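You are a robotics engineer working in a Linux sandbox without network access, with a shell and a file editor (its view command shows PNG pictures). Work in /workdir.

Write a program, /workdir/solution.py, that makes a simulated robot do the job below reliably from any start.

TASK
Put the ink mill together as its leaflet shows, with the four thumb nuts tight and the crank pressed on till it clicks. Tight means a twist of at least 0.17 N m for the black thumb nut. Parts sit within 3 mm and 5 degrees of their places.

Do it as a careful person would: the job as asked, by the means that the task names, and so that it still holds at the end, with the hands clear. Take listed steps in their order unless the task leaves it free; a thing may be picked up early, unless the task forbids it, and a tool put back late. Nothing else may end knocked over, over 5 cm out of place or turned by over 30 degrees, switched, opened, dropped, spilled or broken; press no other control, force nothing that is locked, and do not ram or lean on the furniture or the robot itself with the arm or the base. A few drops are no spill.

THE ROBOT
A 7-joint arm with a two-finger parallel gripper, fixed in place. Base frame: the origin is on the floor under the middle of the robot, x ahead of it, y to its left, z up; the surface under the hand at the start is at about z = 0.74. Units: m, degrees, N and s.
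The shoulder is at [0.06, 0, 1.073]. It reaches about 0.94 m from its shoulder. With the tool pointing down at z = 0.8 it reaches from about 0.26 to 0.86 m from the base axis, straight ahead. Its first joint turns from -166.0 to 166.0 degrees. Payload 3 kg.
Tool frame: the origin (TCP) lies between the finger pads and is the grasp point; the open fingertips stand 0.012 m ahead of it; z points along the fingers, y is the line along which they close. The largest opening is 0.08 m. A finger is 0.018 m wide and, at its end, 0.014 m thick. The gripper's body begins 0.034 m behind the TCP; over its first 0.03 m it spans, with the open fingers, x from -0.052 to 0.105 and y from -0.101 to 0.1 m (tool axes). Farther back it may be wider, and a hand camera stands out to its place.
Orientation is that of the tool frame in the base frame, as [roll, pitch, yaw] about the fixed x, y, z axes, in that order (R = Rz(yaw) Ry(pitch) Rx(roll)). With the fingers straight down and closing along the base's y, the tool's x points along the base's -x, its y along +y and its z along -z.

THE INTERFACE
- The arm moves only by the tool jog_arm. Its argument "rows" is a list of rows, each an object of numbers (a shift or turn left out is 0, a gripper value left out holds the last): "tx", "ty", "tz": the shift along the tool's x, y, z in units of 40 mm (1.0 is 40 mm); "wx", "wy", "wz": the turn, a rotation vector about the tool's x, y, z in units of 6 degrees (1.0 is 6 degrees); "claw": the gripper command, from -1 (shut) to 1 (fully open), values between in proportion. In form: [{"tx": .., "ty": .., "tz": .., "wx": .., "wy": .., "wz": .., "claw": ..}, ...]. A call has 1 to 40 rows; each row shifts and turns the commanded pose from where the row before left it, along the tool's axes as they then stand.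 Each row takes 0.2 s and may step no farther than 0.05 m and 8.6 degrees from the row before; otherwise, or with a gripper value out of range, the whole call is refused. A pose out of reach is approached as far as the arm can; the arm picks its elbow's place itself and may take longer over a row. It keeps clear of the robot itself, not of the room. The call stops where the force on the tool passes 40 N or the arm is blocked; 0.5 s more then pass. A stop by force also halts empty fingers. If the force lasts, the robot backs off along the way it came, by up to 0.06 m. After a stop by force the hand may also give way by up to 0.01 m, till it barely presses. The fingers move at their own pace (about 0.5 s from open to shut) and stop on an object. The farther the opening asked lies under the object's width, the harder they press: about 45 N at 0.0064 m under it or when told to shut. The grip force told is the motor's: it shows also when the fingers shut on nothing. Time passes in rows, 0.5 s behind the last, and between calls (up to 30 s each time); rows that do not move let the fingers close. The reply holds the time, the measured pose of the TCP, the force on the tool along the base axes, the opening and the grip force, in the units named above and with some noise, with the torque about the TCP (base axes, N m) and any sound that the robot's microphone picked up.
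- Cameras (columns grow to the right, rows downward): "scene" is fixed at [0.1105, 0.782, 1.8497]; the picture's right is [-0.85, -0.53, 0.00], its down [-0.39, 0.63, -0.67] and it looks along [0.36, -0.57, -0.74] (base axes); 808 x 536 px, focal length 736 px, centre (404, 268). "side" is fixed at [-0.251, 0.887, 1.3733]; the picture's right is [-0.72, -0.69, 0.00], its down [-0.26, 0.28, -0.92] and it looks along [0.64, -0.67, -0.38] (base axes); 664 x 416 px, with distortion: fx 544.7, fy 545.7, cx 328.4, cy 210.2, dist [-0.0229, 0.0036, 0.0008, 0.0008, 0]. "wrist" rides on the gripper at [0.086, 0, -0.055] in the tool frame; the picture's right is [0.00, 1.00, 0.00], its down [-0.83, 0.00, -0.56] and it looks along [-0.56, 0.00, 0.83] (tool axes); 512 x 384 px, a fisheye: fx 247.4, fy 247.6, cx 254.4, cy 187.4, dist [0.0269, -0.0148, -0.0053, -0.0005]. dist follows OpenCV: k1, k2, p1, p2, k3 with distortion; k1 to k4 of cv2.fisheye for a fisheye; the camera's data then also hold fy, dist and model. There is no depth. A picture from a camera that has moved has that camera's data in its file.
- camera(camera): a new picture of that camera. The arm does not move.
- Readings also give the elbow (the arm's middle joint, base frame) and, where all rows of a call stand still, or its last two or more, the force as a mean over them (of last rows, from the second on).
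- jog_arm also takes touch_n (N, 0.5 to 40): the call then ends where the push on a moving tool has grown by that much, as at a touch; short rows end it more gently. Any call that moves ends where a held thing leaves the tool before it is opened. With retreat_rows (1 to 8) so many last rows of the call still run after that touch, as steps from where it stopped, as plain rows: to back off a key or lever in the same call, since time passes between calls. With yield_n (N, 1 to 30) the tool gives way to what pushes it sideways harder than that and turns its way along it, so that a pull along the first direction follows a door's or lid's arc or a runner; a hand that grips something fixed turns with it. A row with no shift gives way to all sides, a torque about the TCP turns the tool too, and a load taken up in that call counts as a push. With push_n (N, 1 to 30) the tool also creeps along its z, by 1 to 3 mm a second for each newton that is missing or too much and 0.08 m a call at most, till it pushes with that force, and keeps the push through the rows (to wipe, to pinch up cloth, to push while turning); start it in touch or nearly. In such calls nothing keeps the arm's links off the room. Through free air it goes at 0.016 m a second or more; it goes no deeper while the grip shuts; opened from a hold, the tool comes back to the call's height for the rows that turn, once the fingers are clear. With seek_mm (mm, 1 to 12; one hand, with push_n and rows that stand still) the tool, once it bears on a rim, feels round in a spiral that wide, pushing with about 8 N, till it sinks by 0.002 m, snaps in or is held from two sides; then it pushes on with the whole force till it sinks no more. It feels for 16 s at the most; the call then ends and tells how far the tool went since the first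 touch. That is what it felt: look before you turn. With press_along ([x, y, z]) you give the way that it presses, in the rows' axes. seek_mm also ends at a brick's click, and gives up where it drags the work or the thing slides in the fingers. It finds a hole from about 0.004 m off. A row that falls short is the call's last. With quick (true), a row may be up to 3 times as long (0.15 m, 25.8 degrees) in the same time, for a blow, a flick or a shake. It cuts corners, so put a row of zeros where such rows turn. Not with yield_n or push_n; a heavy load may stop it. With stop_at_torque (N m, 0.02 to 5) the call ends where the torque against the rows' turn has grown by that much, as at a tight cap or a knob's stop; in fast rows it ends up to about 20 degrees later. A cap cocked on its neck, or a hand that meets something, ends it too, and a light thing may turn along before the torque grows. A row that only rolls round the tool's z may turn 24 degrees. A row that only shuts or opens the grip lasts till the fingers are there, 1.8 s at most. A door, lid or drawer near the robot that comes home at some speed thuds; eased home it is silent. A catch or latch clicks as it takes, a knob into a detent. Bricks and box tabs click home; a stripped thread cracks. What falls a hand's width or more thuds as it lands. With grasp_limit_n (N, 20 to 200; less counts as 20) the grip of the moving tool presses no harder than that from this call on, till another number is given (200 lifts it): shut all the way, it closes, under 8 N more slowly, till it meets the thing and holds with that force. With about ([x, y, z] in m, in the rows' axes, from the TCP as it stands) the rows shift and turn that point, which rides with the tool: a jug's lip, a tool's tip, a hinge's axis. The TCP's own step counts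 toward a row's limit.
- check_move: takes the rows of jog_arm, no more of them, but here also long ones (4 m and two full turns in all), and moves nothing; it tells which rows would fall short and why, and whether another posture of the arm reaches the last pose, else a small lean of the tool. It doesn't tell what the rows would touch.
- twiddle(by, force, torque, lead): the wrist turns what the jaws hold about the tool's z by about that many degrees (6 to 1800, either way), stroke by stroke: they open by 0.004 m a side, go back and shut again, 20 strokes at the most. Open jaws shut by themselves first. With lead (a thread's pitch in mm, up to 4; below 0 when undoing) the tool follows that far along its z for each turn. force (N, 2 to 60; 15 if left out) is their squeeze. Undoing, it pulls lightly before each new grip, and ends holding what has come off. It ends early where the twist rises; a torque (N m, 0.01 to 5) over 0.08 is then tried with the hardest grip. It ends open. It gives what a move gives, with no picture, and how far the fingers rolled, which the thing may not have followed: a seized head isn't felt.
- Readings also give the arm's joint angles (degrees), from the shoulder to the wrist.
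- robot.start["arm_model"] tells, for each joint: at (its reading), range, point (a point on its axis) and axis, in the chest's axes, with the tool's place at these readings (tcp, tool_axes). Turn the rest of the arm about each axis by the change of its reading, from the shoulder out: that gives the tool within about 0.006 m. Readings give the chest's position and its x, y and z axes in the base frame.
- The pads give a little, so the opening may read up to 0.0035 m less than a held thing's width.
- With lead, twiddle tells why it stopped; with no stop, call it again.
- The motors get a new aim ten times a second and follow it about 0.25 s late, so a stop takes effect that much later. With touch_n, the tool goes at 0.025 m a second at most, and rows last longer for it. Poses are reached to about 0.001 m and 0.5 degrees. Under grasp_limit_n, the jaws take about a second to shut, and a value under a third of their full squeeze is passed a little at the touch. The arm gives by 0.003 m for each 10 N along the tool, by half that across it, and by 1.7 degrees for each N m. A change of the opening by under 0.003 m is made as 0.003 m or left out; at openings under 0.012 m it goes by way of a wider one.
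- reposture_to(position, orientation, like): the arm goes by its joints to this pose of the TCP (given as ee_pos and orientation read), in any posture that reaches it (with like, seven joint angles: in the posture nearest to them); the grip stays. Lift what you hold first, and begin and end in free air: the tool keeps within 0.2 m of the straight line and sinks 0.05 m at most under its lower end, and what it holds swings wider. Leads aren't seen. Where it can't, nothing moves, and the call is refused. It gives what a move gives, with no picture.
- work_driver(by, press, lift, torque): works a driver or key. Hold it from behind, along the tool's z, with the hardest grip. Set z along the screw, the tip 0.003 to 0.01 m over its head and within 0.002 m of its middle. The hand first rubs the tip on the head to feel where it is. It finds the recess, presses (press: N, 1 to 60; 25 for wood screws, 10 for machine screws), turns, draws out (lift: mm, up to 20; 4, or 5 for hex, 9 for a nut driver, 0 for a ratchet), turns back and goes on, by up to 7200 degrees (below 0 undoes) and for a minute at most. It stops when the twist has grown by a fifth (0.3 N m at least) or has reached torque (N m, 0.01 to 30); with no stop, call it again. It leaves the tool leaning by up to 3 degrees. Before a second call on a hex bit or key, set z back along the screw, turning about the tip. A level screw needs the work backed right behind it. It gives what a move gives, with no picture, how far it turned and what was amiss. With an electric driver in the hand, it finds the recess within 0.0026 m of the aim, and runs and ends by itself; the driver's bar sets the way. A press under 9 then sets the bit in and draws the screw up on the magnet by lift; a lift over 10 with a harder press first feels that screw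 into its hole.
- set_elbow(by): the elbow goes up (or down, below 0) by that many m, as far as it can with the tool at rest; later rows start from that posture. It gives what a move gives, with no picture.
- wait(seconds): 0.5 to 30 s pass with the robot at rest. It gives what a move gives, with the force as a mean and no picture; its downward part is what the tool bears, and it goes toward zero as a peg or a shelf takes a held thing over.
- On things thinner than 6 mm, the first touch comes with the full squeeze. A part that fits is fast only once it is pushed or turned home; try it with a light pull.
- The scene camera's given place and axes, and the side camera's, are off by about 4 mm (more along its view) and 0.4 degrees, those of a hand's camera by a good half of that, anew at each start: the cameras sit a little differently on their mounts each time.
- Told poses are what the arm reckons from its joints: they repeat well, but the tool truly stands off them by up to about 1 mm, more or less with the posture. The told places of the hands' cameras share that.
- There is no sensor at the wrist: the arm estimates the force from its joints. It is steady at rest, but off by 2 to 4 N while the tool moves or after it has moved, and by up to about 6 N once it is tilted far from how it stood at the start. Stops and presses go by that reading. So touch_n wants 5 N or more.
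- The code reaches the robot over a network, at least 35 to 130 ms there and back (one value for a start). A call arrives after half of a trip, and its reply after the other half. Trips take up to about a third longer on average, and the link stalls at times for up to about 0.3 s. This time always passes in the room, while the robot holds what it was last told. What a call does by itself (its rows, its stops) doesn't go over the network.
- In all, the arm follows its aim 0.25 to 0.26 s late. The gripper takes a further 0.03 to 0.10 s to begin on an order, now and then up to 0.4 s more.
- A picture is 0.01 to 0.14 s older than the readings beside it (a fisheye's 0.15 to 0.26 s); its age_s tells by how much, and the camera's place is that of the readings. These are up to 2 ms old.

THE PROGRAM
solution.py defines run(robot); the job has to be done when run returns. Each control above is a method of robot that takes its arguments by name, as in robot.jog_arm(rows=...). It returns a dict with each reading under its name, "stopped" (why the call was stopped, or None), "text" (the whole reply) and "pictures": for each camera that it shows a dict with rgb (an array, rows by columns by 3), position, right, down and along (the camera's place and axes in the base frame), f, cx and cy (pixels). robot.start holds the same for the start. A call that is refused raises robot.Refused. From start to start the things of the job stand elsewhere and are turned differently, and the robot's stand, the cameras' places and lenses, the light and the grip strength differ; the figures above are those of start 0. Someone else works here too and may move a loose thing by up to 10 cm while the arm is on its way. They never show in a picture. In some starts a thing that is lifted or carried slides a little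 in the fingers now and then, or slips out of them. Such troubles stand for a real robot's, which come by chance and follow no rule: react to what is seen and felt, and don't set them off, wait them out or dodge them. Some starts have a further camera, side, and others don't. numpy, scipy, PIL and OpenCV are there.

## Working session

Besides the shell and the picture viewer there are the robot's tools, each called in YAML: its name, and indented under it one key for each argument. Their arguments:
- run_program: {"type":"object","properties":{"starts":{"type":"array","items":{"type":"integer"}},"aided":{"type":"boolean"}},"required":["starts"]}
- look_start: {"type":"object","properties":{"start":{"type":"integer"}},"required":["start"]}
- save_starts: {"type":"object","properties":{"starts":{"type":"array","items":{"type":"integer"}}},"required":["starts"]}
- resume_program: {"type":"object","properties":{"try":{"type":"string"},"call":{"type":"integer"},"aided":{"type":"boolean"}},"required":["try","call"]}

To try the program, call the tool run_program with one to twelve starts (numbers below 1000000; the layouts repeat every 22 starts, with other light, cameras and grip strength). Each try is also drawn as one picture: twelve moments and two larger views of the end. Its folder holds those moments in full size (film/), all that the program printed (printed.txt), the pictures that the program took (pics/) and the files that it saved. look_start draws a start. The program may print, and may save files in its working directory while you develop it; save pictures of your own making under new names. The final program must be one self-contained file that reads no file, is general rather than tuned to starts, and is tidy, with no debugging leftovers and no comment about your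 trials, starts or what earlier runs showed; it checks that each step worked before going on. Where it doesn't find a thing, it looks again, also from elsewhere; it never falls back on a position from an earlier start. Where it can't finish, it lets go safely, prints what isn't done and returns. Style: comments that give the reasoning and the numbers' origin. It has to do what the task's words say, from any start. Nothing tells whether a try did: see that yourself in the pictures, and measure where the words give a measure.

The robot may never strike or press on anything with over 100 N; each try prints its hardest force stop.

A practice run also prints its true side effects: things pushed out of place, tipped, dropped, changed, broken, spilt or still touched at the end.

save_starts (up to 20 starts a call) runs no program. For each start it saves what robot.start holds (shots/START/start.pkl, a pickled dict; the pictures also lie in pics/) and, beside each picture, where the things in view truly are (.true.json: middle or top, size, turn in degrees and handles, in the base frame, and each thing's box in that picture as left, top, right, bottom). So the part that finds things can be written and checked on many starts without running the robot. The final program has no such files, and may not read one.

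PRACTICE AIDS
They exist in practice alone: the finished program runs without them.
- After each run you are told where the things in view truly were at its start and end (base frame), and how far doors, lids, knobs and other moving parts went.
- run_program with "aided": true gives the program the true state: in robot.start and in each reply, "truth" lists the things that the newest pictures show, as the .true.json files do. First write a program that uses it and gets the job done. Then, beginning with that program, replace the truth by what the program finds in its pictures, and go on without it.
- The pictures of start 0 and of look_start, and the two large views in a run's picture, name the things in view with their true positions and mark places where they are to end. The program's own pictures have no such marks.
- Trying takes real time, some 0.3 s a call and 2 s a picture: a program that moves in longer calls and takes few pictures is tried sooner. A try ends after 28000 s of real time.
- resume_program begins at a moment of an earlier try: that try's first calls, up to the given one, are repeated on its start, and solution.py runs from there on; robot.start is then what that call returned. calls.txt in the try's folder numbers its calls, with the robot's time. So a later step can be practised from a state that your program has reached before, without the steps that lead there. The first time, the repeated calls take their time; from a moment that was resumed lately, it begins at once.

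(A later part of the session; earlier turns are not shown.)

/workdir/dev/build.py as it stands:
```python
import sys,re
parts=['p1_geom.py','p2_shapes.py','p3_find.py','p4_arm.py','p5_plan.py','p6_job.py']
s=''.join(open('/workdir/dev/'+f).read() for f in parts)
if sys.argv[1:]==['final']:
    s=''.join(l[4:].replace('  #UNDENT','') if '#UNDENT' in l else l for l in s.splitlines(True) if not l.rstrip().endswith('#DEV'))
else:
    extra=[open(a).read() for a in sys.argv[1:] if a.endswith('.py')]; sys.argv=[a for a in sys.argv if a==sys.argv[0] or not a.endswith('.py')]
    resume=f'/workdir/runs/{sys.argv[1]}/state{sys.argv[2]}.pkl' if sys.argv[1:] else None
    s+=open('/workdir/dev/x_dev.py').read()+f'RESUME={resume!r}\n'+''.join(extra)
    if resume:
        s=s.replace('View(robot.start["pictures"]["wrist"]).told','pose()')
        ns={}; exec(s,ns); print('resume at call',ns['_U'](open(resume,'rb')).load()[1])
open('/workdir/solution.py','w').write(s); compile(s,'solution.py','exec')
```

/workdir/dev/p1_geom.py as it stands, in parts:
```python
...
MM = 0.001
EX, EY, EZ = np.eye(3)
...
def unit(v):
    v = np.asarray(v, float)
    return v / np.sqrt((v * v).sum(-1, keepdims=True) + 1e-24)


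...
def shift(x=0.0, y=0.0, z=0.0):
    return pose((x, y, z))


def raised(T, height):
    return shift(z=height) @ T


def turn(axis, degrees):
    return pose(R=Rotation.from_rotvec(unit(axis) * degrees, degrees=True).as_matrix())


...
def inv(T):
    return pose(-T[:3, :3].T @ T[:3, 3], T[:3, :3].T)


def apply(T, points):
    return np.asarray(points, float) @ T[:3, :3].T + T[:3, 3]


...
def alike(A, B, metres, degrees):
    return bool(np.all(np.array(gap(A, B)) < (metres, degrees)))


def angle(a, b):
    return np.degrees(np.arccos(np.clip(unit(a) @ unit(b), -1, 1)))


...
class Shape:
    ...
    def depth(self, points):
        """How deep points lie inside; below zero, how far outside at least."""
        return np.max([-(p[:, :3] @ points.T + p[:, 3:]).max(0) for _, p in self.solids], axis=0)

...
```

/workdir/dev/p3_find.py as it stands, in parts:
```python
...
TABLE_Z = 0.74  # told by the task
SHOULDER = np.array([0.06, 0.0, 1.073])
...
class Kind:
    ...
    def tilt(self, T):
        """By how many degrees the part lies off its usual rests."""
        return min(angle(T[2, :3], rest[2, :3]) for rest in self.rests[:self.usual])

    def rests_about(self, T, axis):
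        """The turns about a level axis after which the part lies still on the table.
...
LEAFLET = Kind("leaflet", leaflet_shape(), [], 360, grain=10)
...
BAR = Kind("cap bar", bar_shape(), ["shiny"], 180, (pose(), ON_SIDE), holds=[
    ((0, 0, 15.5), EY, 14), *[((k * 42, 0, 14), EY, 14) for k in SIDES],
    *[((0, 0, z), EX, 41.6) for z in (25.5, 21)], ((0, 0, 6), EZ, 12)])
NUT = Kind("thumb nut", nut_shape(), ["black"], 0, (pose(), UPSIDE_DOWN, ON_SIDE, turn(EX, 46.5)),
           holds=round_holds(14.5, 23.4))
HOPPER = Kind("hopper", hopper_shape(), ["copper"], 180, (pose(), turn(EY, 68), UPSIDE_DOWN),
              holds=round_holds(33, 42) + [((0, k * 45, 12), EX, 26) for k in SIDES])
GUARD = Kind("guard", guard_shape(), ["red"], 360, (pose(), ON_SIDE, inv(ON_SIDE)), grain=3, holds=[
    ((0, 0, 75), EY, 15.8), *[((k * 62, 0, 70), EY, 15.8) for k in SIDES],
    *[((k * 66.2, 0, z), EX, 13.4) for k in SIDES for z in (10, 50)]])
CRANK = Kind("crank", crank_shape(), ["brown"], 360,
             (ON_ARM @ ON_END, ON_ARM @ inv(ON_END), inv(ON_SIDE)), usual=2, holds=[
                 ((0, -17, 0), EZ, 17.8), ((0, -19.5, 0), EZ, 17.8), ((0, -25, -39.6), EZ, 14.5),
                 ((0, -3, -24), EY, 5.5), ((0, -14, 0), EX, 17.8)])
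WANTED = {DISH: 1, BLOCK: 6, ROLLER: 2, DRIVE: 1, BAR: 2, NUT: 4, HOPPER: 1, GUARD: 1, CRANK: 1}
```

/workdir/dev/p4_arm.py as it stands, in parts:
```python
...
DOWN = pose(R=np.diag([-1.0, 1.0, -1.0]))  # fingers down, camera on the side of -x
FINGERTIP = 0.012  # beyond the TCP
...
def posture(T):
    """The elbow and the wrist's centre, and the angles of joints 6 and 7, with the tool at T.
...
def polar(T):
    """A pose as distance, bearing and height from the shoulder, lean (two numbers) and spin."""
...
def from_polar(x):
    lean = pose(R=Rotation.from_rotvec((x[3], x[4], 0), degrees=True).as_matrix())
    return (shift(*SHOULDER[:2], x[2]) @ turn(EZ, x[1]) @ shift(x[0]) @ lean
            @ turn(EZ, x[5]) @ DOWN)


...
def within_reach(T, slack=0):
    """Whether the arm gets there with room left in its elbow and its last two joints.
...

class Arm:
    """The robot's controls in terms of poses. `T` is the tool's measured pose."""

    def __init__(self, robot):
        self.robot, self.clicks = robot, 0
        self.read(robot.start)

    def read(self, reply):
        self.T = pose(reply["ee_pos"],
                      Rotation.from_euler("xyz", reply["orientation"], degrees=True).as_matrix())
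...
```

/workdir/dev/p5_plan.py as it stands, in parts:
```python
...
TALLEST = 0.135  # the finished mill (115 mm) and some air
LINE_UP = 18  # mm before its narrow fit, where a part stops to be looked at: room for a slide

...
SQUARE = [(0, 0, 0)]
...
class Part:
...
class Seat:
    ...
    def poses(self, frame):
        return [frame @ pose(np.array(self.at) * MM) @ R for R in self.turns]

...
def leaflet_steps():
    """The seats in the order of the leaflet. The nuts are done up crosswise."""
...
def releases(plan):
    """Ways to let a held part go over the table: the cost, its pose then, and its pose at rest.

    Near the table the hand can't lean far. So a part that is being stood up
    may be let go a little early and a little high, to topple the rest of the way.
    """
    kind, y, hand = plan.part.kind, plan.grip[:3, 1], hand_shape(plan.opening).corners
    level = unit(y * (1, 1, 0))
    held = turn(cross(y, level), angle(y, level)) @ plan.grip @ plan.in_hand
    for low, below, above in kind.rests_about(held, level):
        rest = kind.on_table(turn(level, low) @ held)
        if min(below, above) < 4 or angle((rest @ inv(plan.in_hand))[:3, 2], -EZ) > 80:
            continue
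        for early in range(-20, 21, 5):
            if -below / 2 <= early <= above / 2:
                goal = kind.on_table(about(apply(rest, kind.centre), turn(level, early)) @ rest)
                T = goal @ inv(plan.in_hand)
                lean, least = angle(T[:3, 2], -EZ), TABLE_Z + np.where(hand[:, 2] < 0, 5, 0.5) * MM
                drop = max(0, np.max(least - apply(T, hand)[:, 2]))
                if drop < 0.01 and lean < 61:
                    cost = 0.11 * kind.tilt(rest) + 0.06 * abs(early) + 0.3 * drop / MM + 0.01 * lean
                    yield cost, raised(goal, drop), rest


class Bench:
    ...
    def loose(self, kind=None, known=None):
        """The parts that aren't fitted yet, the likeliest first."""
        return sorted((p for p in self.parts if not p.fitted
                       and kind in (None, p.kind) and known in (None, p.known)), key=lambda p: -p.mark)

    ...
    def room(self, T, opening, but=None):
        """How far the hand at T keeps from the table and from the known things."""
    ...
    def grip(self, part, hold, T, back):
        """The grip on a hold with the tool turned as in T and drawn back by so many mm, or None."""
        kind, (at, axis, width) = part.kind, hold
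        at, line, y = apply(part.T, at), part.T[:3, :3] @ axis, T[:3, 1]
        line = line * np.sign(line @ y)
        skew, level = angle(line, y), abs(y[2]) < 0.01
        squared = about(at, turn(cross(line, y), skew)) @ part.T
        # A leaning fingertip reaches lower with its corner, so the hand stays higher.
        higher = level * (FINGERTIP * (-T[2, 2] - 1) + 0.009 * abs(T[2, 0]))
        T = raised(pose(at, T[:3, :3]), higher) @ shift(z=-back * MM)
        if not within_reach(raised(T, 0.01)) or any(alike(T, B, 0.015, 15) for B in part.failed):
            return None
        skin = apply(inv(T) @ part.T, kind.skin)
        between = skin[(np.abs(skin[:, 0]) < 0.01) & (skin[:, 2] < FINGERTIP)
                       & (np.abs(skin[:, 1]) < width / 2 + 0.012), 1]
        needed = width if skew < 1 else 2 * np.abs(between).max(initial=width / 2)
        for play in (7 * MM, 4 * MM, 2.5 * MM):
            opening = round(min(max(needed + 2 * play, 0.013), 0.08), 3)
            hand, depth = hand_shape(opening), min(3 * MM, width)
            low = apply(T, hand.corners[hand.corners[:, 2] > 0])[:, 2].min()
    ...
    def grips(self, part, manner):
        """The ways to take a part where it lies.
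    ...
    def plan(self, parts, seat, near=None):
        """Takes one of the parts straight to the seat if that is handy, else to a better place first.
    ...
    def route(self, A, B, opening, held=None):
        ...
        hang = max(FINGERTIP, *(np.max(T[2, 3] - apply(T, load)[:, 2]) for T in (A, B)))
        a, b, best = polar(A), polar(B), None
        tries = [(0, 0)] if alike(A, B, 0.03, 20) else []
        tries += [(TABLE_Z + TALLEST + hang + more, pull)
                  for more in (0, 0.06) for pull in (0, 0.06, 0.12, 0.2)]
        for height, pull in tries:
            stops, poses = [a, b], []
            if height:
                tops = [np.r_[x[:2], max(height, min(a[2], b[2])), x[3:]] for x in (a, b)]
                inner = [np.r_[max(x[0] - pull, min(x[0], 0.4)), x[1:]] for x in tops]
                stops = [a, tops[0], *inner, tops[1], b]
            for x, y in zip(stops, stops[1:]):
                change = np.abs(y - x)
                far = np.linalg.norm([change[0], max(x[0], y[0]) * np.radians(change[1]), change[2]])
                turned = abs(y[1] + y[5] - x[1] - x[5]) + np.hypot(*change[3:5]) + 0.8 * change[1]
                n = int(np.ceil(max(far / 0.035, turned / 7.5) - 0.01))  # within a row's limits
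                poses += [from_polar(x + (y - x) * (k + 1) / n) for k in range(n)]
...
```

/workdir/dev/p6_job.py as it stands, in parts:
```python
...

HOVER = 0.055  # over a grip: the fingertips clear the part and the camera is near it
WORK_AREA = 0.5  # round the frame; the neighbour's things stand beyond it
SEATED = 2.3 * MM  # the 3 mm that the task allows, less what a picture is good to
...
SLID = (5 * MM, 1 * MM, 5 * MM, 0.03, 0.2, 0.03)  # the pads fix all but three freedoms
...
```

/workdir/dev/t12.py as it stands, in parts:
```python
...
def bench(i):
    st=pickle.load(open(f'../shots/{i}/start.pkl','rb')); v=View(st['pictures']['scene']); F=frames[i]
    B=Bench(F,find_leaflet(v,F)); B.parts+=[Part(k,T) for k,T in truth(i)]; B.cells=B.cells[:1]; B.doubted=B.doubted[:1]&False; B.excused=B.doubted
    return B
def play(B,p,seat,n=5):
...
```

```bash
cd /workdir/dev; cat x_dev.py t12.py off.py rep.py
```

```text
import pickle,time,os,sys
np.set_printoptions(precision=2,suppress=True,linewidth=170)
_S=dict(calls=0,pic=0,f=None)
def _w(s):
    if _S['f'] is None: _S['f']=open('log.txt','w')
    _S['f'].write(s+'\n'); _S['f'].flush()
def _fmt(a):
    if isinstance(a,np.ndarray) and a.shape==(6,) and abs(a).max()<3.2: return '['+' '.join(f'{x:.1f}' for x in a[:3]*1000)+' | '+' '.join(f'{x:.1f}' for x in np.degrees(a[3:]))+']'
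    if isinstance(a,np.ndarray): return '['+' '.join(f'{x:.3g}' for x in a.ravel())+']'
    if isinstance(a,(float,np.floating)): return f'{a:.3g}'
    if isinstance(a,(tuple,list)): return '('+' '.join(map(_fmt,a))+')'
    return str(a)
def note(*a): _w('# '+' '.join(map(_fmt,a)))
def sketch(tag,v,items,cover=()):
    sc=2; im=np.clip(cv2.resize(v.rgb,None,fx=sc,fy=sc,interpolation=cv2.INTER_CUBIC)*1.3,0,255).astype(np.uint8)
    for k,(sh,T) in enumerate(items):
        e=Edges(v,sh,T,2,[*v.cover,*cover,*items[:k]])
        if not len(e.points): continue
        for p,m,s in zip((v.project(apply(T,e.points))+0.5)*sc-0.5,e.misses(T),e.strength):
            cv2.circle(im,(int(p[0]*16),int(p[1]*16)),8,(0,255,255) if abs(m)<1 and s>6 else (255,0,0),-1,cv2.LINE_AA,4)
    name=f"s{_S['calls']:03d}{tag}"
    cv2.imwrite(name+'.jpg',im[...,::-1]); _w('# picture '+name)
class Logged:
    def __init__(s,r): s.r=r; s.start=r.start; s.Refused=r.Refused
    def __getattr__(s,n):
        def f(**k):
            rep=getattr(s.r,n)(**k); _S['calls']+=1
            kk={a:(len(b) if a=='rows' else b) for a,b in k.items()}
            if n=='camera':
                _w(f"{_S['calls']} camera"); pickle.dump(rep['pictures'][k['camera']],open(f"c{_S['calls']:03d}.pkl",'wb'))
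            elif 'ee_pos' in rep:
                extra=[l for l in rep['text'].split('\n') if l.split(':')[0] not in ('t','ee_pos','orientation','contact_force','wrist_torque','width','finger_force','joint angles','elbow','chest position','chest axes',"joints allow a turn about the tool's z of")]
                _w(f"{_S['calls']} {n} {_fmt(list(kk.items()))} t={rep['t']} p={rep['ee_pos']} F={rep['contact_force']} M={rep['wrist_torque']} w={rep['width']} g={rep['finger_force']} e={np.linalg.norm(rep['elbow']-posture(pose(rep['ee_pos'],Rotation.from_euler('xyz',rep['orientation'],degrees=True).as_matrix()))[0]):.2f} q={[round(x) for x in rep['joint angles']]} {' / '.join(extra)}")
            else: _w(f"{_S['calls']} {n} {rep['text']}")
            return rep
        return f
_K={k.name:k for k in [*WANTED,FRAME,LEAFLET]}
class _P(pickle.Pickler):
    def persistent_id(s,o): return o.name if isinstance(o,Kind) else None
class _U(pickle.Unpickler):
    def persistent_load(s,n): return _K[n]
def store(job,n):
    b=job.bench; note('======== step',n,'call',_S['calls'],'cpu',time.process_time())
    d={k:v for k,v in vars(job).items() if k not in('robot','arm','bench','seats','hold','held')}
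    bb={k:v for k,v in vars(b).items() if k not in('parts','frame','leaflet')}
    _P(open(f'state{n}.pkl','wb')).dump((n,_S['calls'],d,bb,[vars(p) for p in b.parts]))
def load_state(job,path):
    n,calls,d,bb,parts=_U(open(path,'rb')).load()
    vars(job).update(d); job.bench=b=Bench.__new__(Bench); vars(b).update(bb); b.parts=[Part(**p) for p in parts]; b.frame=b.parts[0]; b.leaflet=b.parts[1]; job.hold=None; job.tint=d.get('tint')
    return n,calls
def restore(job,steps):
    if job.robot.start['t']<0.5 or not RESUME: return False
    n,_S['calls']=load_state(job,RESUME)
    del steps[:n]
    return True
def experiment(job,steps): return False
from off import *
frames=pickle.load(open('frames.pkl','rb'))
def bench(i):
    st=pickle.load(open(f'../shots/{i}/start.pkl','rb')); v=View(st['pictures']['scene']); F=frames[i]
    B=Bench(F,find_leaflet(v,F)); B.parts+=[Part(k,T) for k,T in truth(i)]; B.cells=B.cells[:1]; B.doubted=B.doubted[:1]&False; B.excused=B.doubted
    return B
def play(B,p,seat,n=5):
    s=f'{seat.kind.name[:3]}{polar(p.T)[0]:.2f}'
    for _ in range(n):
        pl=B.plan([p],seat)
        if not pl: return s+' NONE!'
        skew=gap(pl.grip@pl.in_hand,p.T)[1]; T2=pl.goal@inv(pl.in_hand)
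        s+=f"{'' if pl.rest is None else '>'}(w{pl.width*1000:.0f} l{angle(pl.grip[:3,2],-EZ):.0f}/{angle(T2[:3,2],-EZ):.0f} c{pl.cost:.1f}{'' if skew<1 else ' SKEW%d'%skew}"
        if pl.rest is not None: s+=f" t{p.kind.tilt(pl.rest):.0f} e{gap(pl.goal,pl.rest)[1]:.0f} d{(pl.goal-p.kind.on_table(pl.goal))[2,3]*1000:.0f}"
        s+=')'
        if B.route(raised(pl.grip,0.04),raised(T2,0.04),pl.width,pl) is None: s+='NOROUTE'
        if pl.rest is None: return s
        p.T=pl.rest; p.detours+=p.kind.tilt(p.T)<20
    return s+' NOEND'
if __name__=='__main__':
  for i in map(int,sys.argv[1:]):
    B=bench(i); F=B.frame.T; t0=time.time(); o=[]
    for seat in leaflet_steps():
        c=B.loose(seat.kind)
        if not c and seat.kind is CRANK:
            for yaw in (0,90,180,270):
                p=Part(CRANK,F@shift(-0.15,-0.2)@turn(EZ,yaw)@CRANK.rests[yaw//90%2]); B.parts.append(p); o.append(play(B,p,seat)); B.parts.remove(p)
            continue
        if not c:
            B.parts.append(Part(seat.kind,seat.poses(F)[0],fitted=True)); continue
        p=min(c,key=lambda p:polar(p.T)[0]); o.append(play(B,p,seat))
        p.T=seat.poses(F)[0]; p.fitted=True
    print(i,round(time.time()-t0),*[x for x in o if 'NO' in x or 'SKEW' in x or x.count('>')>1 or x[:3]=='cra' and i<4],sum('>' in x for x in o),flush=True)
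import json,pickle,time,sys,glob,os
exec(''.join(open(f'/workdir/dev/{f}').read() for f in ('p1_geom.py','p2_shapes.py','p3_find.py','p4_arm.py','p5_plan.py','p6_job.py','x_dev.py')))
def note(*a): print('#',*map(_fmt,a))
def sketch(*a): pass
def grid(ims,cols):
    ims=list(ims)
    while len(ims)%cols: ims.append(np.zeros_like(ims[0]))
    return np.vstack([np.hstack(ims[i:i+cols]) for i in range(0,len(ims),cols)])
def show(ims,cols,name='a'): cv2.imwrite(f'/workdir/pics/{name}.png',grid(ims,cols)[...,::-1])
def rundir(r): return glob.glob(f'/workdir/runs/{r}*')[0]
def job_at(r,n):
    j=Job.__new__(Job); load_state(j,f'{rundir(r)}/state{n}.pkl'); return j
def pic(r,c,j=None,width=None):
    j=j or job_at(r,0)
    if width is None:
        width=0.08
        for l in open(rundir(r)+'/log.txt'):
            if l[0].isdigit() and int(l.split()[0])<c and ' w=' in l: width=float(l.split(' w=')[1].split()[0])
    j.arm=type('A',(),dict(width=width))
    return j.view(pickle.load(open(f'{rundir(r)}/c{c:03d}.pkl','rb')))
def ortho(v,T,hx,hy,s=0.2,gain=1.8,tick=10):
    """plane z=0 of T; picture right=+x, up=+y; mm"""
    g=np.mgrid[-hx:hx:s,hy:-hy:-s].T; P=apply(T,np.dstack([g,0*g[...,0]])*MM)
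    im=np.clip(v.sample(v.project(P),v.rgb.astype(np.float32))*gain,0,255).astype(np.uint8).copy()
    for i in range(-int(hx/tick),int(hx/tick)+1):
        u=int(round((hx+i*tick)/s)); cv2.putText(im,str(i*tick),(u-8,10),0,0.33,(255,255,0),1)
        for j in range(-int(hy/tick),int(hy/tick)+1):
            w=int(round((hy-j*tick)/s)); cv2.circle(im,(u,w),1,(255,0,255) if i and j else (255,255,0),-1)
            if i==0: cv2.putText(im,str(j*tick),(0,w+3),0,0.33,(255,255,0),1)
    return im
def close(v,at,half,n=450,gain=1.5,items=(),cover=()):
    c=v.project(np.array(at)); r=half*v.focal[0]/np.linalg.norm(at-v.eye); k=n/2/r
    M=np.array([[k,0,n/2-k*c[0]],[0,k,n/2-k*c[1]]]); im=np.clip(cv2.warpAffine(v.rgb,M,(n,n),flags=cv2.INTER_CUBIC)*float(gain),0,255).astype(np.uint8)
    for sh,T in items:
        e=Edges(v,sh,T,2,[*v.cover,*cover])
        if not len(e.points): continue
        for p,m,s in zip(v.project(apply(T,e.points))*k+M[:,2],e.misses(T),e.strength):
            cv2.circle(im,(int(p[0]*16),int(p[1]*16)),10,(0,255,255) if abs(m)<1 and s>6 else (255,0,0),-1,cv2.LINE_AA,4)
    return im
KN=dict(dish=DISH,block=BLOCK,white=ROLLER,grey=DRIVE,bar=BAR,nut=NUT,hopper=HOPPER,guard=GUARD)
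def truth(i):
    seen={}
    for c in ['scene','wrist','side']:
        for t in json.load(open(f'/workdir/shots/{i}/pics/000_{c}.true.json'))['things']: seen[tuple(t['centre'])]=t
    out=[]
    for t in seen.values():
        k=t['name'].split()[-1]; x,y,z=t['centre']; a=t['yaw']
        if k=='roller':
            k=t['name'].split()[0]
            if k=='white': T=shift(x,y,.7637)@turn(EZ,a+180)@shift(0,-0.0065,0)
            else: T=shift(x,y,.7637)@turn(EZ,a)@shift(0,0.001,0)
        else: T=shift(x,y,.74)@turn(EZ,a+90)
        out.append((KN[k],T))
    return out
fmt=_fmt
import sys,glob,re
for d in sorted(glob.glob(f'/workdir/runs/{sys.argv[1]}*'),key=lambda d:int(d.split('start')[1])):
    n='-'; o=[]; last=''; call=0; st=''
    for l in open(d+'/log.txt'):
        l=l.strip()
        if l[0].isdigit():
            call=l.split()[0]; last=l
            x=l.split('] ',4)[-1] if 'q=[' not in l else l.split('q=[')[1].split(']',1)[1]
            x=re.sub(r'stops so far: \d+, the hardest at \d+ N|mean force: \[.*?\]|the tool went since the first touch: \[.*?\]|; the commanded pose.*','',x).strip(' /')
            if 'camera' in l or 'set_elbow' in l or not x or 'changed by as much as was asked' in x and 'sound' not in x or 'torque grew' in x and 'sound' not in x or x.startswith('stopped in row 5: it sank') and 'sound' not in x: continue
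            o.append(f'{n}/{call}: {x[:150]}')
        elif '====' in l: n=l.split()[3]
        elif re.search('TROUBLE|MISS|gone|SLID|PROUD|not tight|clicks',l) or l.startswith('# found') and n!='-' and float(re.search(r' ([\d.]+) \[',l)[1])>0.33: o.append(f'{n}/{call} {l[2:130]}')
        elif l.startswith('# take') and (float(l.split('skew')[1].split()[0])>1 or float(l.split()[2])>4) : o.append(f'{n}/{call} {l[2:130]}')
        elif l.startswith('# seated') and float(l.split()[2])<0.6 : o.append(f'{n}/{call} {l[2:130]}')
        elif l.startswith('# calibrated'): st+=' cal'+l.split()[-1]
        elif l.startswith('# tight'): st+=' nut%.0f'%float(l.split()[2])
    t=re.search(r't=([\d.]+)',last)
    print('==',d.split('/')[-1],'step',n,'calls',call,'t',t and t[1],st,open(d+'/printed.txt').read()[-300:].strip())
    if len(sys.argv)>2: o=[x for x in o if x.split('/')[0]!='-' and int(x.split('/')[0])>=int(sys.argv[2])]
    if 1:
        for x in o[:40]: print('  ',x)
        if len(o)>40: print('   ...',len(o))
```

```bash
cd /workdir/dev; cat > t.py <<'E'
from t12 import *
B=bench(5); F=B.frame.T
for seat in leaflet_steps():
    c=B.loose(seat.kind)
    if not c: continue
    p=min(c,key=lambda p:polar(p.T)[0])
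    if seat.kind is GUARD:
        pl=B.plan([p],seat); T2=pl.goal@inv(pl.in_hand)
        print(polar(pl.grip),polar(T2),pl.cost,pl.rest is None, polar(F@DOWN))
        A,Bb=raised(pl.grip,0.04),raised(T2,0.04)
        load=apply(pl.in_hand,p.kind.shape.corners)
        hang = max(FINGERTIP, *(np.max(T[2, 3] - apply(T, load)[:, 2]) for T in (A, Bb)))
        print(hang)
        for T in (A,Bb):
          for h in (0,0.05,0.1,0.135+hang):
            x=polar(T); x[2]=max(x[2],TABLE_Z+h)
            X=from_polar(x); e,w,b,r=posture(X); print(h,np.linalg.norm(w-SHOULDER),b,r,within_reach(X,1),B.room(X,0.016,p),-LEAFLET.shape.depth(apply(inv(B.leaflet.T) @ X, load)).max())
    p.T=seat.poses(F)[0]; p.fitted=True
E
python t.py
```

```text
[  0.8  -35.02   0.81   0.    -0.    41.02] [ 0.61 -3.69  0.83 -0.   -0.    3.58] 1.6700000000000181 True [  0.62 -10.88   0.74  -0.    -0.    10.76]
0.07500000002619
0 0.7118611828965676 81.79109239962177 -41.02136352259012 True 0.119 0.11456878845602578
0.05 0.7118611828965676 81.79109239962177 -41.02136352259012 True 0.119 0.11456878845602578
0.1 0.7118611828965676 81.79109239962177 -41.02136352259012 True 0.119 0.11456878845602578
0.21000000002619001 0.7171132014678419 92.8023243015759 -41.02136352259012 False 0.19564030067001598 0.12431044502740825
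0 0.5246589319609918 52.00880139750021 -3.5756592845947353 True 0.03449999999079613 0.12221111296285003
0.05 0.5246589319609918 52.00880139750021 -3.5756592845947353 True 0.03449999999079613 0.12221111296285003
0.1 0.5246589319609918 52.00880139750021 -3.5756592845947353 True 0.03449999999079613 0.12221111296285003
0.21000000002619001 0.5318082313079082 61.688626947337326 -3.5756592845947353 True 0.21400000002619002 0.16333158601468517
```

```bash
cd /workdir/dev; python - <<'E'
import re
s=open('p4_arm.py').read()
s=s.replace('''class Arm:
''','''def drawn_in(x):
    """A polar pose, moved toward the robot by the little that the arm's reach may lack."""
    nearer = (x - (pull, 0, 0, 0, 0, 0) for pull in np.arange(0, 0.05, 0.005))
    return next((y for y in nearer if within_reach(from_polar(y))), x)


class Arm:
''')
open('p4_arm.py','w').write(s)
s=open('p5_plan.py').read()
s=s.replace('''tops = [np.r_[x[:2], max(height, min(a[2], b[2])), x[3:]] for x in (a, b)]''','''tops = [drawn_in(np.r_[x[:2], max(height, min(a[2], b[2])), x[3:]]) for x in (a, b)]''')
open('p5_plan.py','w').write(s)
E
(python t12.py 5 8 9 10 11 12 13 > o1.txt 2>&1 &) ; python t12.py 14 15 16 17 18 19 > o2.txt 2>&1; sleep 20; cat o1.txt o2.txt
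```

```text
5 26 bea0.54(w15 l16/8 c4.8 SKEW20) bea0.64(w15 l10/10 c3.5 SKEW14) 0
8 20 bea0.77(w15 l0/0 c2.7 SKEW14) gua0.87(w16 l31/20 c5.7 SKEW23) 0
9 14 bea0.76(w15 l24/0 c3.6 SKEW23) 0
10 22 bea0.58(w15 l12/2 c2.9 SKEW19) bea0.87>(w15 l41/40 c7.5 SKEW7 t0 e0 d0)(w15 l0/0 c0.5) thu0.80(w23 l8/0 c1.4 SKEW7) gua0.87(w16 l25/20 c4.7 SKEW15) 1
14 16 bea0.86(w15 l25/20 c4.1 SKEW15) hop0.86(w42 l24/0 c3.1 SKEW23) 1
15 15 bea0.80(w15 l26/13 c5.8 SKEW25) gua0.90>(w16 l34/30 c8.2 SKEW15 t0 e0 d0)(w16 l0/0 c1.2) 1
16 15 bea0.77(w15 l0/0 c4.3 SKEW29) 0
17 10 gua0.89(w16 l31/20 c6.2 SKEW23) 0
18 18 bea0.79(w15 l24/0 c3.6 SKEW23) gua0.87(w16 l25/20 c5.2 SKEW15) 1
19 9 1
```

```bash
cd /workdir/dev; cat > t.py <<'E'
from t12 import *
B=bench(0); F=B.frame.T
B.parts=B.parts[:2]
seats={s.kind:s for s in leaflet_steps()[::-1]}
for k in WANTED:
    if sys.argv[1]=='a' and k in (NUT,HOPPER,GUARD,CRANK) or sys.argv[1]=='b' and k not in (NUT,HOPPER,GUARD,CRANK): continue
    for n,rest in enumerate(k.rests):
        if n<k.usual: continue
        for yaw in (20,110):
            t0=time.time()
            p=Part(k,F@shift(-0.1,-0.22)@turn(EZ,yaw)@rest); B.parts.append(p)
            print(k.name,n,yaw,play(B,p,seats[k],6),round(time.time()-t0),flush=True); B.parts.remove(p)
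E
(python t.py a > o1.txt 2>&1 &) ; python t.py b > o2.txt 2>&1; sleep 5; cat o1.txt o2.txt
```

```text
dish 1 20 dis0.55>(w54 l40/49 c17.0 t86 e5 d0)>(w54 l40/46 c6.9 t0 e0 d0)(w54 l0/0 c0.3) 71
dish 1 110 dis0.55>(w54 l40/49 c17.0 t86 e5 d0)>(w54 l20/51 c7.0 t0 e15 d0)(w54 l0/0 c0.3) 41
bearing block 1 20 bea0.55>(w26 l30/45 c8.5 t0 e15 d0)(w15 l0/0 c0.5) 3
bearing block 1 110 bea0.55>(w26 l41/35 c9.0 SKEW7 t0 e15 d0)(w15 l0/0 c0.5) 1
bearing block 2 20 bea0.55>(w15 l40/30 c8.2 t0 e20 d0)(w15 l0/0 c0.5) 2
bearing block 2 110 bea0.55>(w15 l20/50 c8.5 t0 e20 d0)(w15 l0/0 c0.5) 4
bearing block 3 20 bea0.55>(w15 l40/30 c18.1 t90 e20 d0)>(w15 l40/30 c8.2 t0 e20 d0)(w15 l0/0 c0.5) 27
bearing block 3 110 bea0.55>(w15 l40/30 c18.2 t90 e20 d0)>(w15 l20/50 c8.4 t0 e20 d0)(w15 l0/0 c0.5) 30
white roller 1 20 whi0.55(w36 l0/0 c0.0) 0
white roller 1 110 whi0.55(w36 l0/0 c0.0) 0
drive roller 1 20 dri0.55(w36 l0/0 c0.3) 0
drive roller 1 110 dri0.55(w36 l0/0 c0.3) 0
thumb nut 1 20 thu0.55>(w23 l30/50 c19.1 t90 e10 d0)>(w23 l30/45 c8.6 t0 e15 d0)(w23 l0/0 c0.0) 12
thumb nut 1 110 thu0.55>(w23 l30/50 c19.1 t90 e10 d0)>(w23 l30/45 c8.9 t0 e15 d0)(w23 l0/0 c0.0) 15
thumb nut 2 20 thu0.55>(w23 l30/45 c8.6 t0 e15 d0)(w23 l0/0 c0.0) 3
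thumb nut 2 110 thu0.55>(w23 l40/35 c10.3 t0 e15 d5)(w23 l0/0 c0.0) 9
thumb nut 3 20 thu0.55>(w23 l10/37 c5.7 t0 e0 d0)(w23 l0/0 c0.0) 4
thumb nut 3 110 thu0.55>(w23 l30/17 c6.1 t0 e0 d0)(w23 l0/1 c0.0) 2
hopper 1 20 hop0.55(w42 l50/18 c2.9) 0
hopper 1 110 hop0.55>(w42 l20/48 c6.4 t0 e0 d0)(w42 l0/0 c0.0) 4
hopper 2 20 hop0.55>(w42 l4/53 c22.4 SKEW3 t122 e5 d0)>(w42 l50/52 c15.6 SKEW30 t0 e20 d4)(w42 l0/0 c0.0) 51
hopper 2 110 hop0.55>(w42 l4/53 c22.3 SKEW3 t122 e5 d0)>(w42 l54/50 c12.9 SKEW15 t0 e20 d0)NOROUTE(w42 l0/0 c0.0) 33
guard 1 20 gua0.55>(w13 l51/33 c11.0 SKEW22 t0 e5 d0)(w16 l0/0 c0.0) 24
guard 1 110 gua0.55>(w13 l51/33 c11.2 SKEW22 t0 e5 d-0)(w16 l0/0 c0.0) 17
guard 2 20 gua0.55>(w13 l41/47 c9.4 SKEW23 t0 e0 d0)(w16 l0/0 c0.0) 6
guard 2 110 gua0.55>(w13 l31/60 c8.4 SKEW7 t0 e0 d-0)(w16 l0/0 c0.0) 4
crank 2 20 cra0.55>(w14 l30/40 c7.9 t0 e20 d0)(w18 l0/0 c0.0) 5
crank 2 110 cra0.55>(w14 l30/40 c7.8 t0 e20 d0)(w18 l0/0 c0.0) 7
```

```bash
cd /workdir/dev; sleep 20; tail -3 o1.txt; pgrep -f t.py; python build.py final && wc -l ../solution.py && awk 'length>105' ../solution.py | wc -l; python build.py
```

```text
white roller 1 110 whi0.55(w36 l0/0 c0.0) 0
drive roller 1 20 dri0.55(w36 l0/0 c0.3) 0
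drive roller 1 110 dri0.55(w36 l0/0 c0.3) 0
5095
1995 ../solution.py
4
```

```bash
cd /workdir/dev; sleep 60; tail -3 o1.txt; pgrep -af t.py
```

```text
drive roller 1 20 dri0.55(w36 l0/0 c0.3) 0
drive roller 1 110 dri0.55(w36 l0/0 c0.3) 0
cap bar 1 20 cap0.55>(w42 l0/0 c15.7 t90 e0 d0)>(w42 l0/0 c15.7 t90 e0 d0)>(w42 l0/0 c15.7 t90 e0 d0)>(w42 l0/0 c15.7 t90 e0 d0)>(w42 l0/0 c15.7 t90 e0 d0)>(w42 l0/0 c15.7 t90 e0 d0) NOEND 62
```

```bash
cd /workdir/dev; pkill -f t.py; python - <<'E'
s=open('p5_plan.py').read()
s=s.replace('''        for early in range(-20, 21, 5):
            if -below / 2 <= early <= above / 2:''','''        for early in range(-35, 36, 5):
            if -0.75 * below <= early <= 0.75 * above:''')
s=s.replace('''cost = 0.11 * kind.tilt(rest) + 0.06 * abs(early) + 0.3 * drop / MM + 0.01 * lean''','''cost = 0.11 * kind.tilt(rest) + 0.004 * early ** 2 + 0.3 * drop / MM + 0.01 * lean''')
open('p5_plan.py','w').write(s)
E
cat > t.py <<'E'
from t12 import *
B=bench(0); F=B.frame.T
B.parts=B.parts[:2]
seats={s.kind:s for s in leaflet_steps()[::-1]}
for k,n in eval(sys.argv[1]):
        rest=k.rests[n]
        for yaw in (20,110):
            t0=time.time()
            p=Part(k,F@shift(-0.1,-0.22)@turn(EZ,yaw)@rest); B.parts.append(p)
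            print(k.name,n,yaw,play(B,p,seats[k],3),round(time.time()-t0),flush=True); B.parts.remove(p)
E
(python t.py '[(BAR,1),(BLOCK,1),(BLOCK,2),(NUT,2)]' > o1.txt 2>&1 &) ; python t.py '[(HOPPER,2),(GUARD,1)]' > o2.txt 2>&1; sleep 5; cat o1.txt o2.txt
```

```text
cap bar 1 20 cap0.55>(w42 l0/0 c15.7 t90 e0 d0)>(w42 l0/0 c15.7 t90 e0 d0)>(w42 l0/0 c15.7 t90 e0 d0) NOEND 29
cap bar 1 110 cap0.55>(w42 l0/0 c15.8 t90 e0 d0)>(w42 l0/0 c15.7 t90 e0 d0)>(w42 l0/0 c15.7 t90 e0 d0) NOEND 29
bearing block 1 20 bea0.55>(w26 l40/30 c8.4 t0 e20 d0)(w15 l0/0 c0.5) 2
bearing block 1 110 bea0.55>(w26 l40/30 c8.5 t0 e20 d0)(w15 l0/0 c0.5) 1
bearing block 2 20 bea0.55>(w15 l40/30 c8.6 t0 e20 d0)(w15 l0/0 c0.5) 2
bearing block 2 110 bea0.55>(w15 l30/45 c8.6 t0 e15 d0)(w15 l0/0 c0.5) 4
thumb nut 2 20 thu0.55>(w23 l30/45 c8.6 t0 e15 d0)(w23 l0/0 c0.0) 2
thumb nut 2 110 thu0.55>(w23 l40/30 c8.7 t0 e20 d0)(w23 l0/0 c0.0) 1
hopper 2 20 hop0.55>(w42 l4/48 c22.0 SKEW3 t122 e10 d0)>(w42 l50/47 c14.5 SKEW30 t0 e25 d0)(w42 l0/0 c0.0) 38
hopper 2 110 hop0.55>(w42 l4/48 c22.0 SKEW3 t122 e10 d0)>(w42 l54/45 c13.1 SKEW15 t0 e25 d0)NOROUTE(w42 l0/0 c0.0) 28
guard 1 20 gua0.55>(w13 l51/33 c10.8 SKEW22 t0 e5 d0)(w16 l0/0 c0.0) 22
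guard 1 110 gua0.55>(w13 l51/33 c11.0 SKEW22 t0 e5 d-0)(w16 l0/0 c0.0) 15
```

```bash
cd /workdir/dev; cat > t.py <<'E'
from t12 import *
B=bench(0); F=B.frame.T
B.parts=B.parts[:2]
seats={s.kind:s for s in leaflet_steps()[::-1]}
k=BAR;p=Part(k,F@shift(-0.1,-0.22)@turn(EZ,20)@k.rests[1]); B.parts.append(p)
for g in B.grips(p,SQUARE):
    print(g.width,angle(g.grip[:3,2],-EZ),g.cost,g.in_hand[:3,3]/MM)
    y=unit(g.grip[:3,1]*(1,1,0))
    if g.width>0.03: print(k.rests_about(p.T,y),[(round(c,1),round(k.tilt(r))) for c,_,r in releases(g)])
B.parts.remove(p)
k=HOPPER;p=Part(k,F@shift(-0.1,-0.22)@turn(EZ,110)@k.rests[2]); B.parts.append(p)
pl=B.plan([p],seats[k]); p.T=pl.rest
pl=B.plan([p],seats[k]); T2=pl.goal@inv(pl.in_hand)
a,b=polar(raised(pl.grip,0.04)),polar(raised(T2,0.04)); print(a,b)
for t in np.linspace(0,1,8):
    x=a+(b-a)*t; x[2]=0.93; e,w,be,r=posture(from_polar(x)); print(np.linalg.norm(w-SHOULDER),be,r)
E
python t.py
```

```text
0.041600000000000005 0.0 0.3 [-25.5   0.    7. ]
[(np.int64(-180), np.int64(43), np.int64(82)), (np.int64(-90), np.int64(8), np.int64(9)), (np.int64(0), np.int64(81), np.int64(43)), (np.int64(90), np.int64(47), np.int64(47))] [(np.float64(16.5), 90), (np.float64(15.1), 90), (np.float64(13.6), 90), (np.float64(12.3), 90), (np.float64(11.1), 90), (np.float64(10.2), 90), (np.float64(9.9), 90), (np.float64(10.1), 90), (np.float64(10.4), 90), (np.float64(11.0), 90), (np.float64(11.7), 90), (np.float64(12.7), 90), (np.float64(13.8), 90)]
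0.041600000000000005 9.999999999999975 0.5999999999999992 [-25.35   0.     4.04]
[(np.int64(-180), np.int64(43), np.int64(82)), (np.int64(-90), np.int64(8), np.int64(9)), (np.int64(0), np.int64(81), np.int64(43)), (np.int64(90), np.int64(47), np.int64(47))] [(np.float64(17.4), 90), (np.float64(15.7), 90), (np.float64(14.2), 90), (np.float64(12.7), 90), (np.float64(11.3), 90), (np.float64(10.3), 90), (np.float64(10.1), 90), (np.float64(10.0), 90), (np.float64(10.2), 90), (np.float64(10.5), 90), (np.float64(11.1), 90), (np.float64(11.8), 90), (np.float64(12.8), 90), (np.float64(13.9), 90)]
0.041600000000000005 19.999999999999993 0.8999999999999997 [-24.77   0.     0.94]
[(np.int64(-180), np.int64(43), np.int64(82)), (np.int64(-90), np.int64(8), np.int64(9)), (np.int64(0), np.int64(81), np.int64(43)), (np.int64(90), np.int64(47), np.int64(47))] [(np.float64(16.6), 90), (np.float64(14.9), 90), (np.float64(13.3), 90), (np.float64(11.7), 90), (np.float64(10.9), 90), (np.float64(10.4), 90), (np.float64(10.2), 90), (np.float64(10.1), 90), (np.float64(10.3), 90), (np.float64(10.6), 90), (np.float64(11.2), 90), (np.float64(11.9), 90), (np.float64(12.9), 90), (np.float64(14.0), 90)]
0.041600000000000005 19.999999999999993 0.8999999999999997 [24.77 -0.    0.94]
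[(np.int64(-180), np.int64(82), np.int64(43)), (np.int64(-90), np.int64(47), np.int64(47)), (np.int64(0), np.int64(43), np.int64(81)), (np.int64(90), np.int64(9), np.int64(8))] [(np.float64(14.9), 90), (np.float64(11.9), 90), (np.float64(10.6), 90), (np.float64(10.3), 90), (np.float64(10.1), 90), (np.float64(10.2), 90), (np.float64(10.4), 90), (np.float64(10.9), 90), (np.float64(11.7), 90), (np.float64(13.3), 90), (np.float64(14.9), 90), (np.float64(16.6), 90)]
0.041600000000000005 9.999999999999975 0.5999999999999992 [25.35  0.    4.04]
[(np.int64(-180), np.int64(82), np.int64(43)), (np.int64(-90), np.int64(47), np.int64(47)), (np.int64(0), np.int64(43), np.int64(81)), (np.int64(90), np.int64(9), np.int64(8))] [(np.float64(16.2), 90), (np.float64(12.8), 90), (np.float64(11.8), 90), (np.float64(11.1), 90), (np.float64(10.5), 90), (np.float64(10.2), 90), (np.float64(10.0), 90), (np.float64(10.1), 90), (np.float64(10.3), 90), (np.float64(11.3), 90), (np.float64(12.7), 90), (np.float64(14.2), 90), (np.float64(15.7), 90), (np.float64(17.4), 90)]
0.041600000000000005 0.0 0.3 [25.5 -0.   7. ]
[(np.int64(-180), np.int64(82), np.int64(43)), (np.int64(-90), np.int64(47), np.int64(47)), (np.int64(0), np.int64(43), np.int64(81)), (np.int64(90), np.int64(9), np.int64(8))] [(np.float64(13.8), 90), (np.float64(12.7), 90), (np.float64(11.7), 90), (np.float64(11.0), 90), (np.float64(10.4), 90), (np.float64(10.1), 90), (np.float64(9.9), 90), (np.float64(10.2), 90), (np.float64(11.1), 90), (np.float64(12.3), 90), (np.float64(13.6), 90), (np.float64(15.1), 90), (np.float64(16.5), 90), (np.float64(18.1), 90)]
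0.012 29.999999999999993 2.1552904187783852 [ 1.45  6.   10.59]
0.012 19.999999999999993 0.8999999999999997 [0.81 6.   9.66]
0.012 9.999999999999975 0.5999999999999992 [0.24 6.   8.47]
0.012 0.0 0.3 [0. 6. 7.]
0.012 9.999999999999975 0.5999999999999992 [-0.24  6.    8.47]
0.012 19.999999999999993 0.8999999999999997 [-0.81  6.    9.66]
0.012 29.999999999999993 1.1999999999999997 [-1.45  6.   10.59]
0.012 39.99999999999999 1.4999999999999998 [-1.91  6.   11.42]
[  0.54 -24.75   0.81  -0.02 -54.04 161.13] [  0.58 -25.07   0.84   8.7   44.63 168.96]
0.32974562727005047 -32.9179347622851 -161.08566813504962
0.3442755974769606 -8.44666173738135 -163.42718857348058
0.37957027696332507 15.347548600990894 -164.8520697633996
0.42950111385302836 37.733627888200026 -165.9204564571171
0.48770312691737805 58.8734988318266 -166.75578499843758
0.5490950403003577 79.25233806818677 -167.36321029577837
0.609924506255371 99.4842020655577 -167.67375983031565
0.6674154475676054 120.60562585950359 -167.51307412012764
```

```bash
cd /workdir/dev; python - <<'E'
s=open('p5_plan.py').read()
s=s.replace('''-EZ) > 80:''','''-EZ) > 95:''')
s=s.replace("drawn_in(","eased(")
s=s.replace('''        if not within_reach(raised(T, 0.01)) or any(alike(T, B, 0.015, 15) for B in part.failed):
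            return None''','''        if (not all(within_reach(raised(T, up)) for up in (0.01, HOVER))
                or any(alike(T, B, 0.015, 15) for B in part.failed)):
            return None''')
s=s.replace('''LINE_UP = 18 ''','''HOVER = 0.055  # over a grip: the fingertips clear the part and the camera is near it
LINE_UP = 18 ''')
open('p5_plan.py','w').write(s)
s=open('p6_job.py').read()
s=s.replace('''HOVER = 0.055  # over a grip: the fingertips clear the part and the camera is near it
''','')
open('p6_job.py','w').write(s)
s=open('p4_arm.py').read()
a=s.index('def drawn_in'); b=s.index('class Arm')
s=s[:a]+'''def eased(x):
    """A polar pose, drawn in or stood up by as little as the arm needs to get there."""
    for share, pull in itertools.product((1, 0.8, 0.6, 0.4), np.arange(0, 0.05, 0.005)):
        y = x * (1, 1, 1, share, share, 1) - (pull, 0, 0, 0, 0, 0)
        if within_reach(from_polar(y)):
            return y
    return x


'''+s[b:]
open('p4_arm.py','w').write(s)
E
cat > t.py <<'E'
from t12 import *
B=bench(0); F=B.frame.T
B.parts=B.parts[:2]
seats={s.kind:s for s in leaflet_steps()[::-1]}
for k,n in eval(sys.argv[1]):
        rest=k.rests[n]
        for yaw in (20,110):
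            t0=time.time()
            p=Part(k,F@shift(-0.1,-0.22)@turn(EZ,yaw)@rest); B.parts.append(p)
            print(k.name,n,yaw,play(B,p,seats[k],3),round(time.time()-t0),flush=True); B.parts.remove(p)
E
(python t.py '[(BAR,1),(BLOCK,1),(BLOCK,2),(NUT,2)]' > o1.txt 2>&1 &) ; python t.py '[(HOPPER,2),(HOPPER,1)]' > o2.txt 2>&1; sleep 5; cat o1.txt o2.txt
```

```text
cap bar 1 20 cap0.55>(w42 l0/60 c11.0 t0 e30 d1)(w42 l0/0 c0.3) 10
cap bar 1 110 cap0.55>(w42 l0/0 c15.8 t90 e0 d0)>(w42 l0/60 c11.0 t0 e30 d1)(w42 l0/0 c0.3) 21
bearing block 1 20 bea0.55>(w26 l40/30 c8.4 t0 e20 d0)(w15 l0/0 c0.5) 2
bearing block 1 110 bea0.55>(w26 l40/30 c8.5 t0 e20 d0)(w15 l0/0 c0.5) 1
bearing block 2 20 bea0.55>(w15 l40/30 c8.6 t0 e20 d0)(w15 l0/0 c0.5) 2
bearing block 2 110 bea0.55>(w15 l30/45 c8.6 t0 e15 d0)(w15 l0/0 c0.5) 4
thumb nut 2 20 thu0.55>(w23 l30/45 c8.6 t0 e15 d0)(w23 l0/0 c0.0) 2
thumb nut 2 110 thu0.55>(w23 l40/30 c8.7 t0 e20 d0)(w23 l0/0 c0.0) 1
hopper 2 20 hop0.55>(w42 l4/48 c22.0 SKEW3 t122 e10 d0)>(w42 l31/57 c13.1 SKEW7 t0 e35 d0)(w42 l0/0 c0.0) 38
hopper 2 110 hop0.55>(w42 l4/48 c22.0 SKEW3 t122 e10 d0)>(w42 l31/57 c13.1 SKEW8 t0 e35 d0)(w42 l0/0 c0.0) 30
hopper 1 20 hop0.55(w42 l50/18 c2.9) 0
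hopper 1 110 hop0.55>(w42 l10/53 c6.3 t0 e5 d0)(w42 l0/0 c0.0) 3
```

```bash
cd /workdir/dev; python - <<'E'
s=open('rep.py').read()
s=s.replace("'TROUBLE|MISS|gone|SLID|PROUD|not tight|clicks'","'TROUBLE|MISS|gone|SLID|PROUD|not tight|clicks|pulled'")
s=s.replace("        elif l.startswith('# seated')","        elif l.startswith('# studied') and not ('guard' in l and float(l.split()[3])>0.6): o.append(f'{n}/{call} {l[2:130]}')\n        elif l.startswith('# in hand') and float(l.split()[4])<0.6: o.append(f'{n}/{call} {l[2:130]}')\n        elif l.startswith('# seated')")
open('rep.py','w').write(s)
E
python build.py
```

```text
(no output)
```

run_program:
  starts: [7,13]

```text
start 7: the program ran to its end; ended at 714 s after 279 calls; force stops 0; side effects: none; picture: runs/014_start7/film.png
truly, at the start (base frame, m): blue catch dish middle [0.822, -0.019, 0.748], turned -61.0 degrees; brass bearing block middle [0.825, 0.375, 0.751], turned 106.0 degrees; brass bearing block middle [0.515, 0.468, 0.751], turned -44.0 degrees; brass bearing block middle [0.355, 0.491, 0.751], turned -106.0 degrees; brass bearing block middle [0.342, 0.596, 0.751], turned 48.0 degrees; brass bearing block middle [0.754, 0.455, 0.751], turned -43.0 degrees; brass bearing block middle [0.344, 0.422, 0.751], turned 138.0 degrees; white roller middle [0.773, 0.174, 0.764], turned -135.0 degrees; white roller middle [0.861, 0.261, 0.764], turned -135.0 degrees; grey drive roller middle [0.821, 0.21, 0.764], turned 44.0 degrees; cap bar middle [0.48, 0.409, 0.751], turned -155.0 degrees; cap bar middle [0.652, 0.515, 0.751], turned -100.0 degrees; copper hopper middle [0.518, 0.613, 0.758], turned -44.0 degrees; red gear guard middle [0.927, 0.096, 0.777],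 turned -70.0 degrees; black thumb nut middle [0.193, 0.525, 0.748], turned -3.0 degrees; black thumb nut middle [0.48, 0.551, 0.748], turned 144.0 degrees
truly, at the end (base frame, m): blue catch dish middle [0.637, 0.325, 0.76], turned -45.0 degrees; brass bearing block middle [0.598, 0.363, 0.797], turned -45.0 degrees; brass bearing block middle [0.727, 0.34, 0.797], turned 135.0 degrees; brass bearing block middle [0.674, 0.287, 0.797], turned 135.0 degrees; brass bearing block middle [0.65, 0.416, 0.797], turned -45.0 degrees; brass bearing block middle [0.624, 0.39, 0.797], turned -45.0 degrees; brass bearing block middle [0.701, 0.314, 0.797], turned -45.0 degrees; white roller middle [0.683, 0.384, 0.802], turned -135.0 degrees; white roller middle [0.63, 0.33, 0.802], turned -135.0 degrees; grey drive roller middle [0.662, 0.352, 0.802], turned 45.0 degrees; cap bar middle [0.479, 0.41, 0.751], turned -155.0 degrees; cap bar middle [0.7, 0.314, 0.819], turned -45.0 degrees; copper hopper middle [0.518, 0.613, 0.758], turned -44.0 degrees; red gear guard middle [0.927, 0.096, 0.777], turned -70.0 degrees; black thumb nut middle [0.193, 0.525, 0.748], turned -3.0 degrees; black thumb nut middle [0.48, 0.551, 0.748], turned 144.0 degrees
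Stopped (cap bar: the hand can't get at it). Not fitted: cap bar, thumb nut, thumb nut, thumb nut, thumb nut, hopper, guard, crank

start 13: the program ran to its end; ended at 1164 s after 601 calls; force stops 0; side effects: none; picture: runs/014_start13/film.png
truly, at the start (base frame, m): blue catch dish middle [0.546, -0.34, 0.748], turned 140.0 degrees; brass bearing block middle [0.506, -0.231, 0.751], turned -7.0 degrees; brass bearing block middle [0.705, 0.161, 0.751], turned 39.0 degrees; brass bearing block middle [0.589, 0.021, 0.751], turned -141.0 degrees; brass bearing block middle [0.575, 0.255, 0.751], turned -35.0 degrees; brass bearing block middle [0.416, 0.233, 0.751], turned -173.0 degrees; brass bearing block middle [0.793, -0.173, 0.751], turned 116.0 degrees; white roller middle [0.668, -0.333, 0.764], turned -167.0 degrees; white roller middle [0.789, -0.305, 0.764], turned -167.0 degrees; grey drive roller middle [0.727, -0.327, 0.764], turned 12.0 degrees; cap bar middle [0.661, 0.065, 0.751], turned -179.0 degrees; cap bar middle [0.457, 0.084, 0.751], turned -99.0 degrees; copper hopper middle [0.783, 0.094, 0.758], turned -86.0 degrees; red gear guard middle [0.797, -0.485, 0.777], turned -123.0 degrees; black thumb nut middle [0.799, -0.074, 0.748], turned -94.0 degrees; black thumb nut middle [0.473, -0.021, 0.748], turned 142.0 degrees
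truly, at the end (base frame, m): blue catch dish middle [0.63, -0.12, 0.76], turned -90.0 degrees; brass bearing block middle [0.667, -0.174, 0.797], turned -90.0 degrees; brass bearing block middle [0.704, -0.174, 0.797], turned -90.0 degrees; brass bearing block middle [0.63, -0.174, 0.797], turned -90.0 degrees; brass bearing block middle [0.63, -0.066, 0.797], turned -90.0 degrees; brass bearing block middle [0.667, -0.066, 0.797], turned 90.0 degrees; brass bearing block middle [0.704, -0.066, 0.797], turned 90.0 degrees; white roller middle [0.704, -0.112, 0.802], turned -180.0 degrees; white roller middle [0.63, -0.113, 0.802], turned 180.0 degrees; grey drive roller middle [0.666, -0.12, 0.802], turned 180.0 degrees; cap bar middle [0.667, -0.066, 0.819], turned -90.0 degrees; cap bar middle [0.667, -0.174, 0.819], turned 90.0 degrees; copper hopper middle [0.685, -0.12, 0.839], turned -90.0 degrees; red gear guard middle [0.667, -0.042, 0.789], turned -90.0 degrees; black thumb nut middle [0.601, -0.066, 0.829], turned 61.0 degrees; black thumb nut middle [0.733, -0.066, 0.829], turned 178.0 degrees
solution.py:986: RuntimeWarning: invalid value encountered in sqrt
  + np.sqrt(UPPER_ARM ** 2 - along ** 2) * unit((axis @ out) * out - axis))
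```

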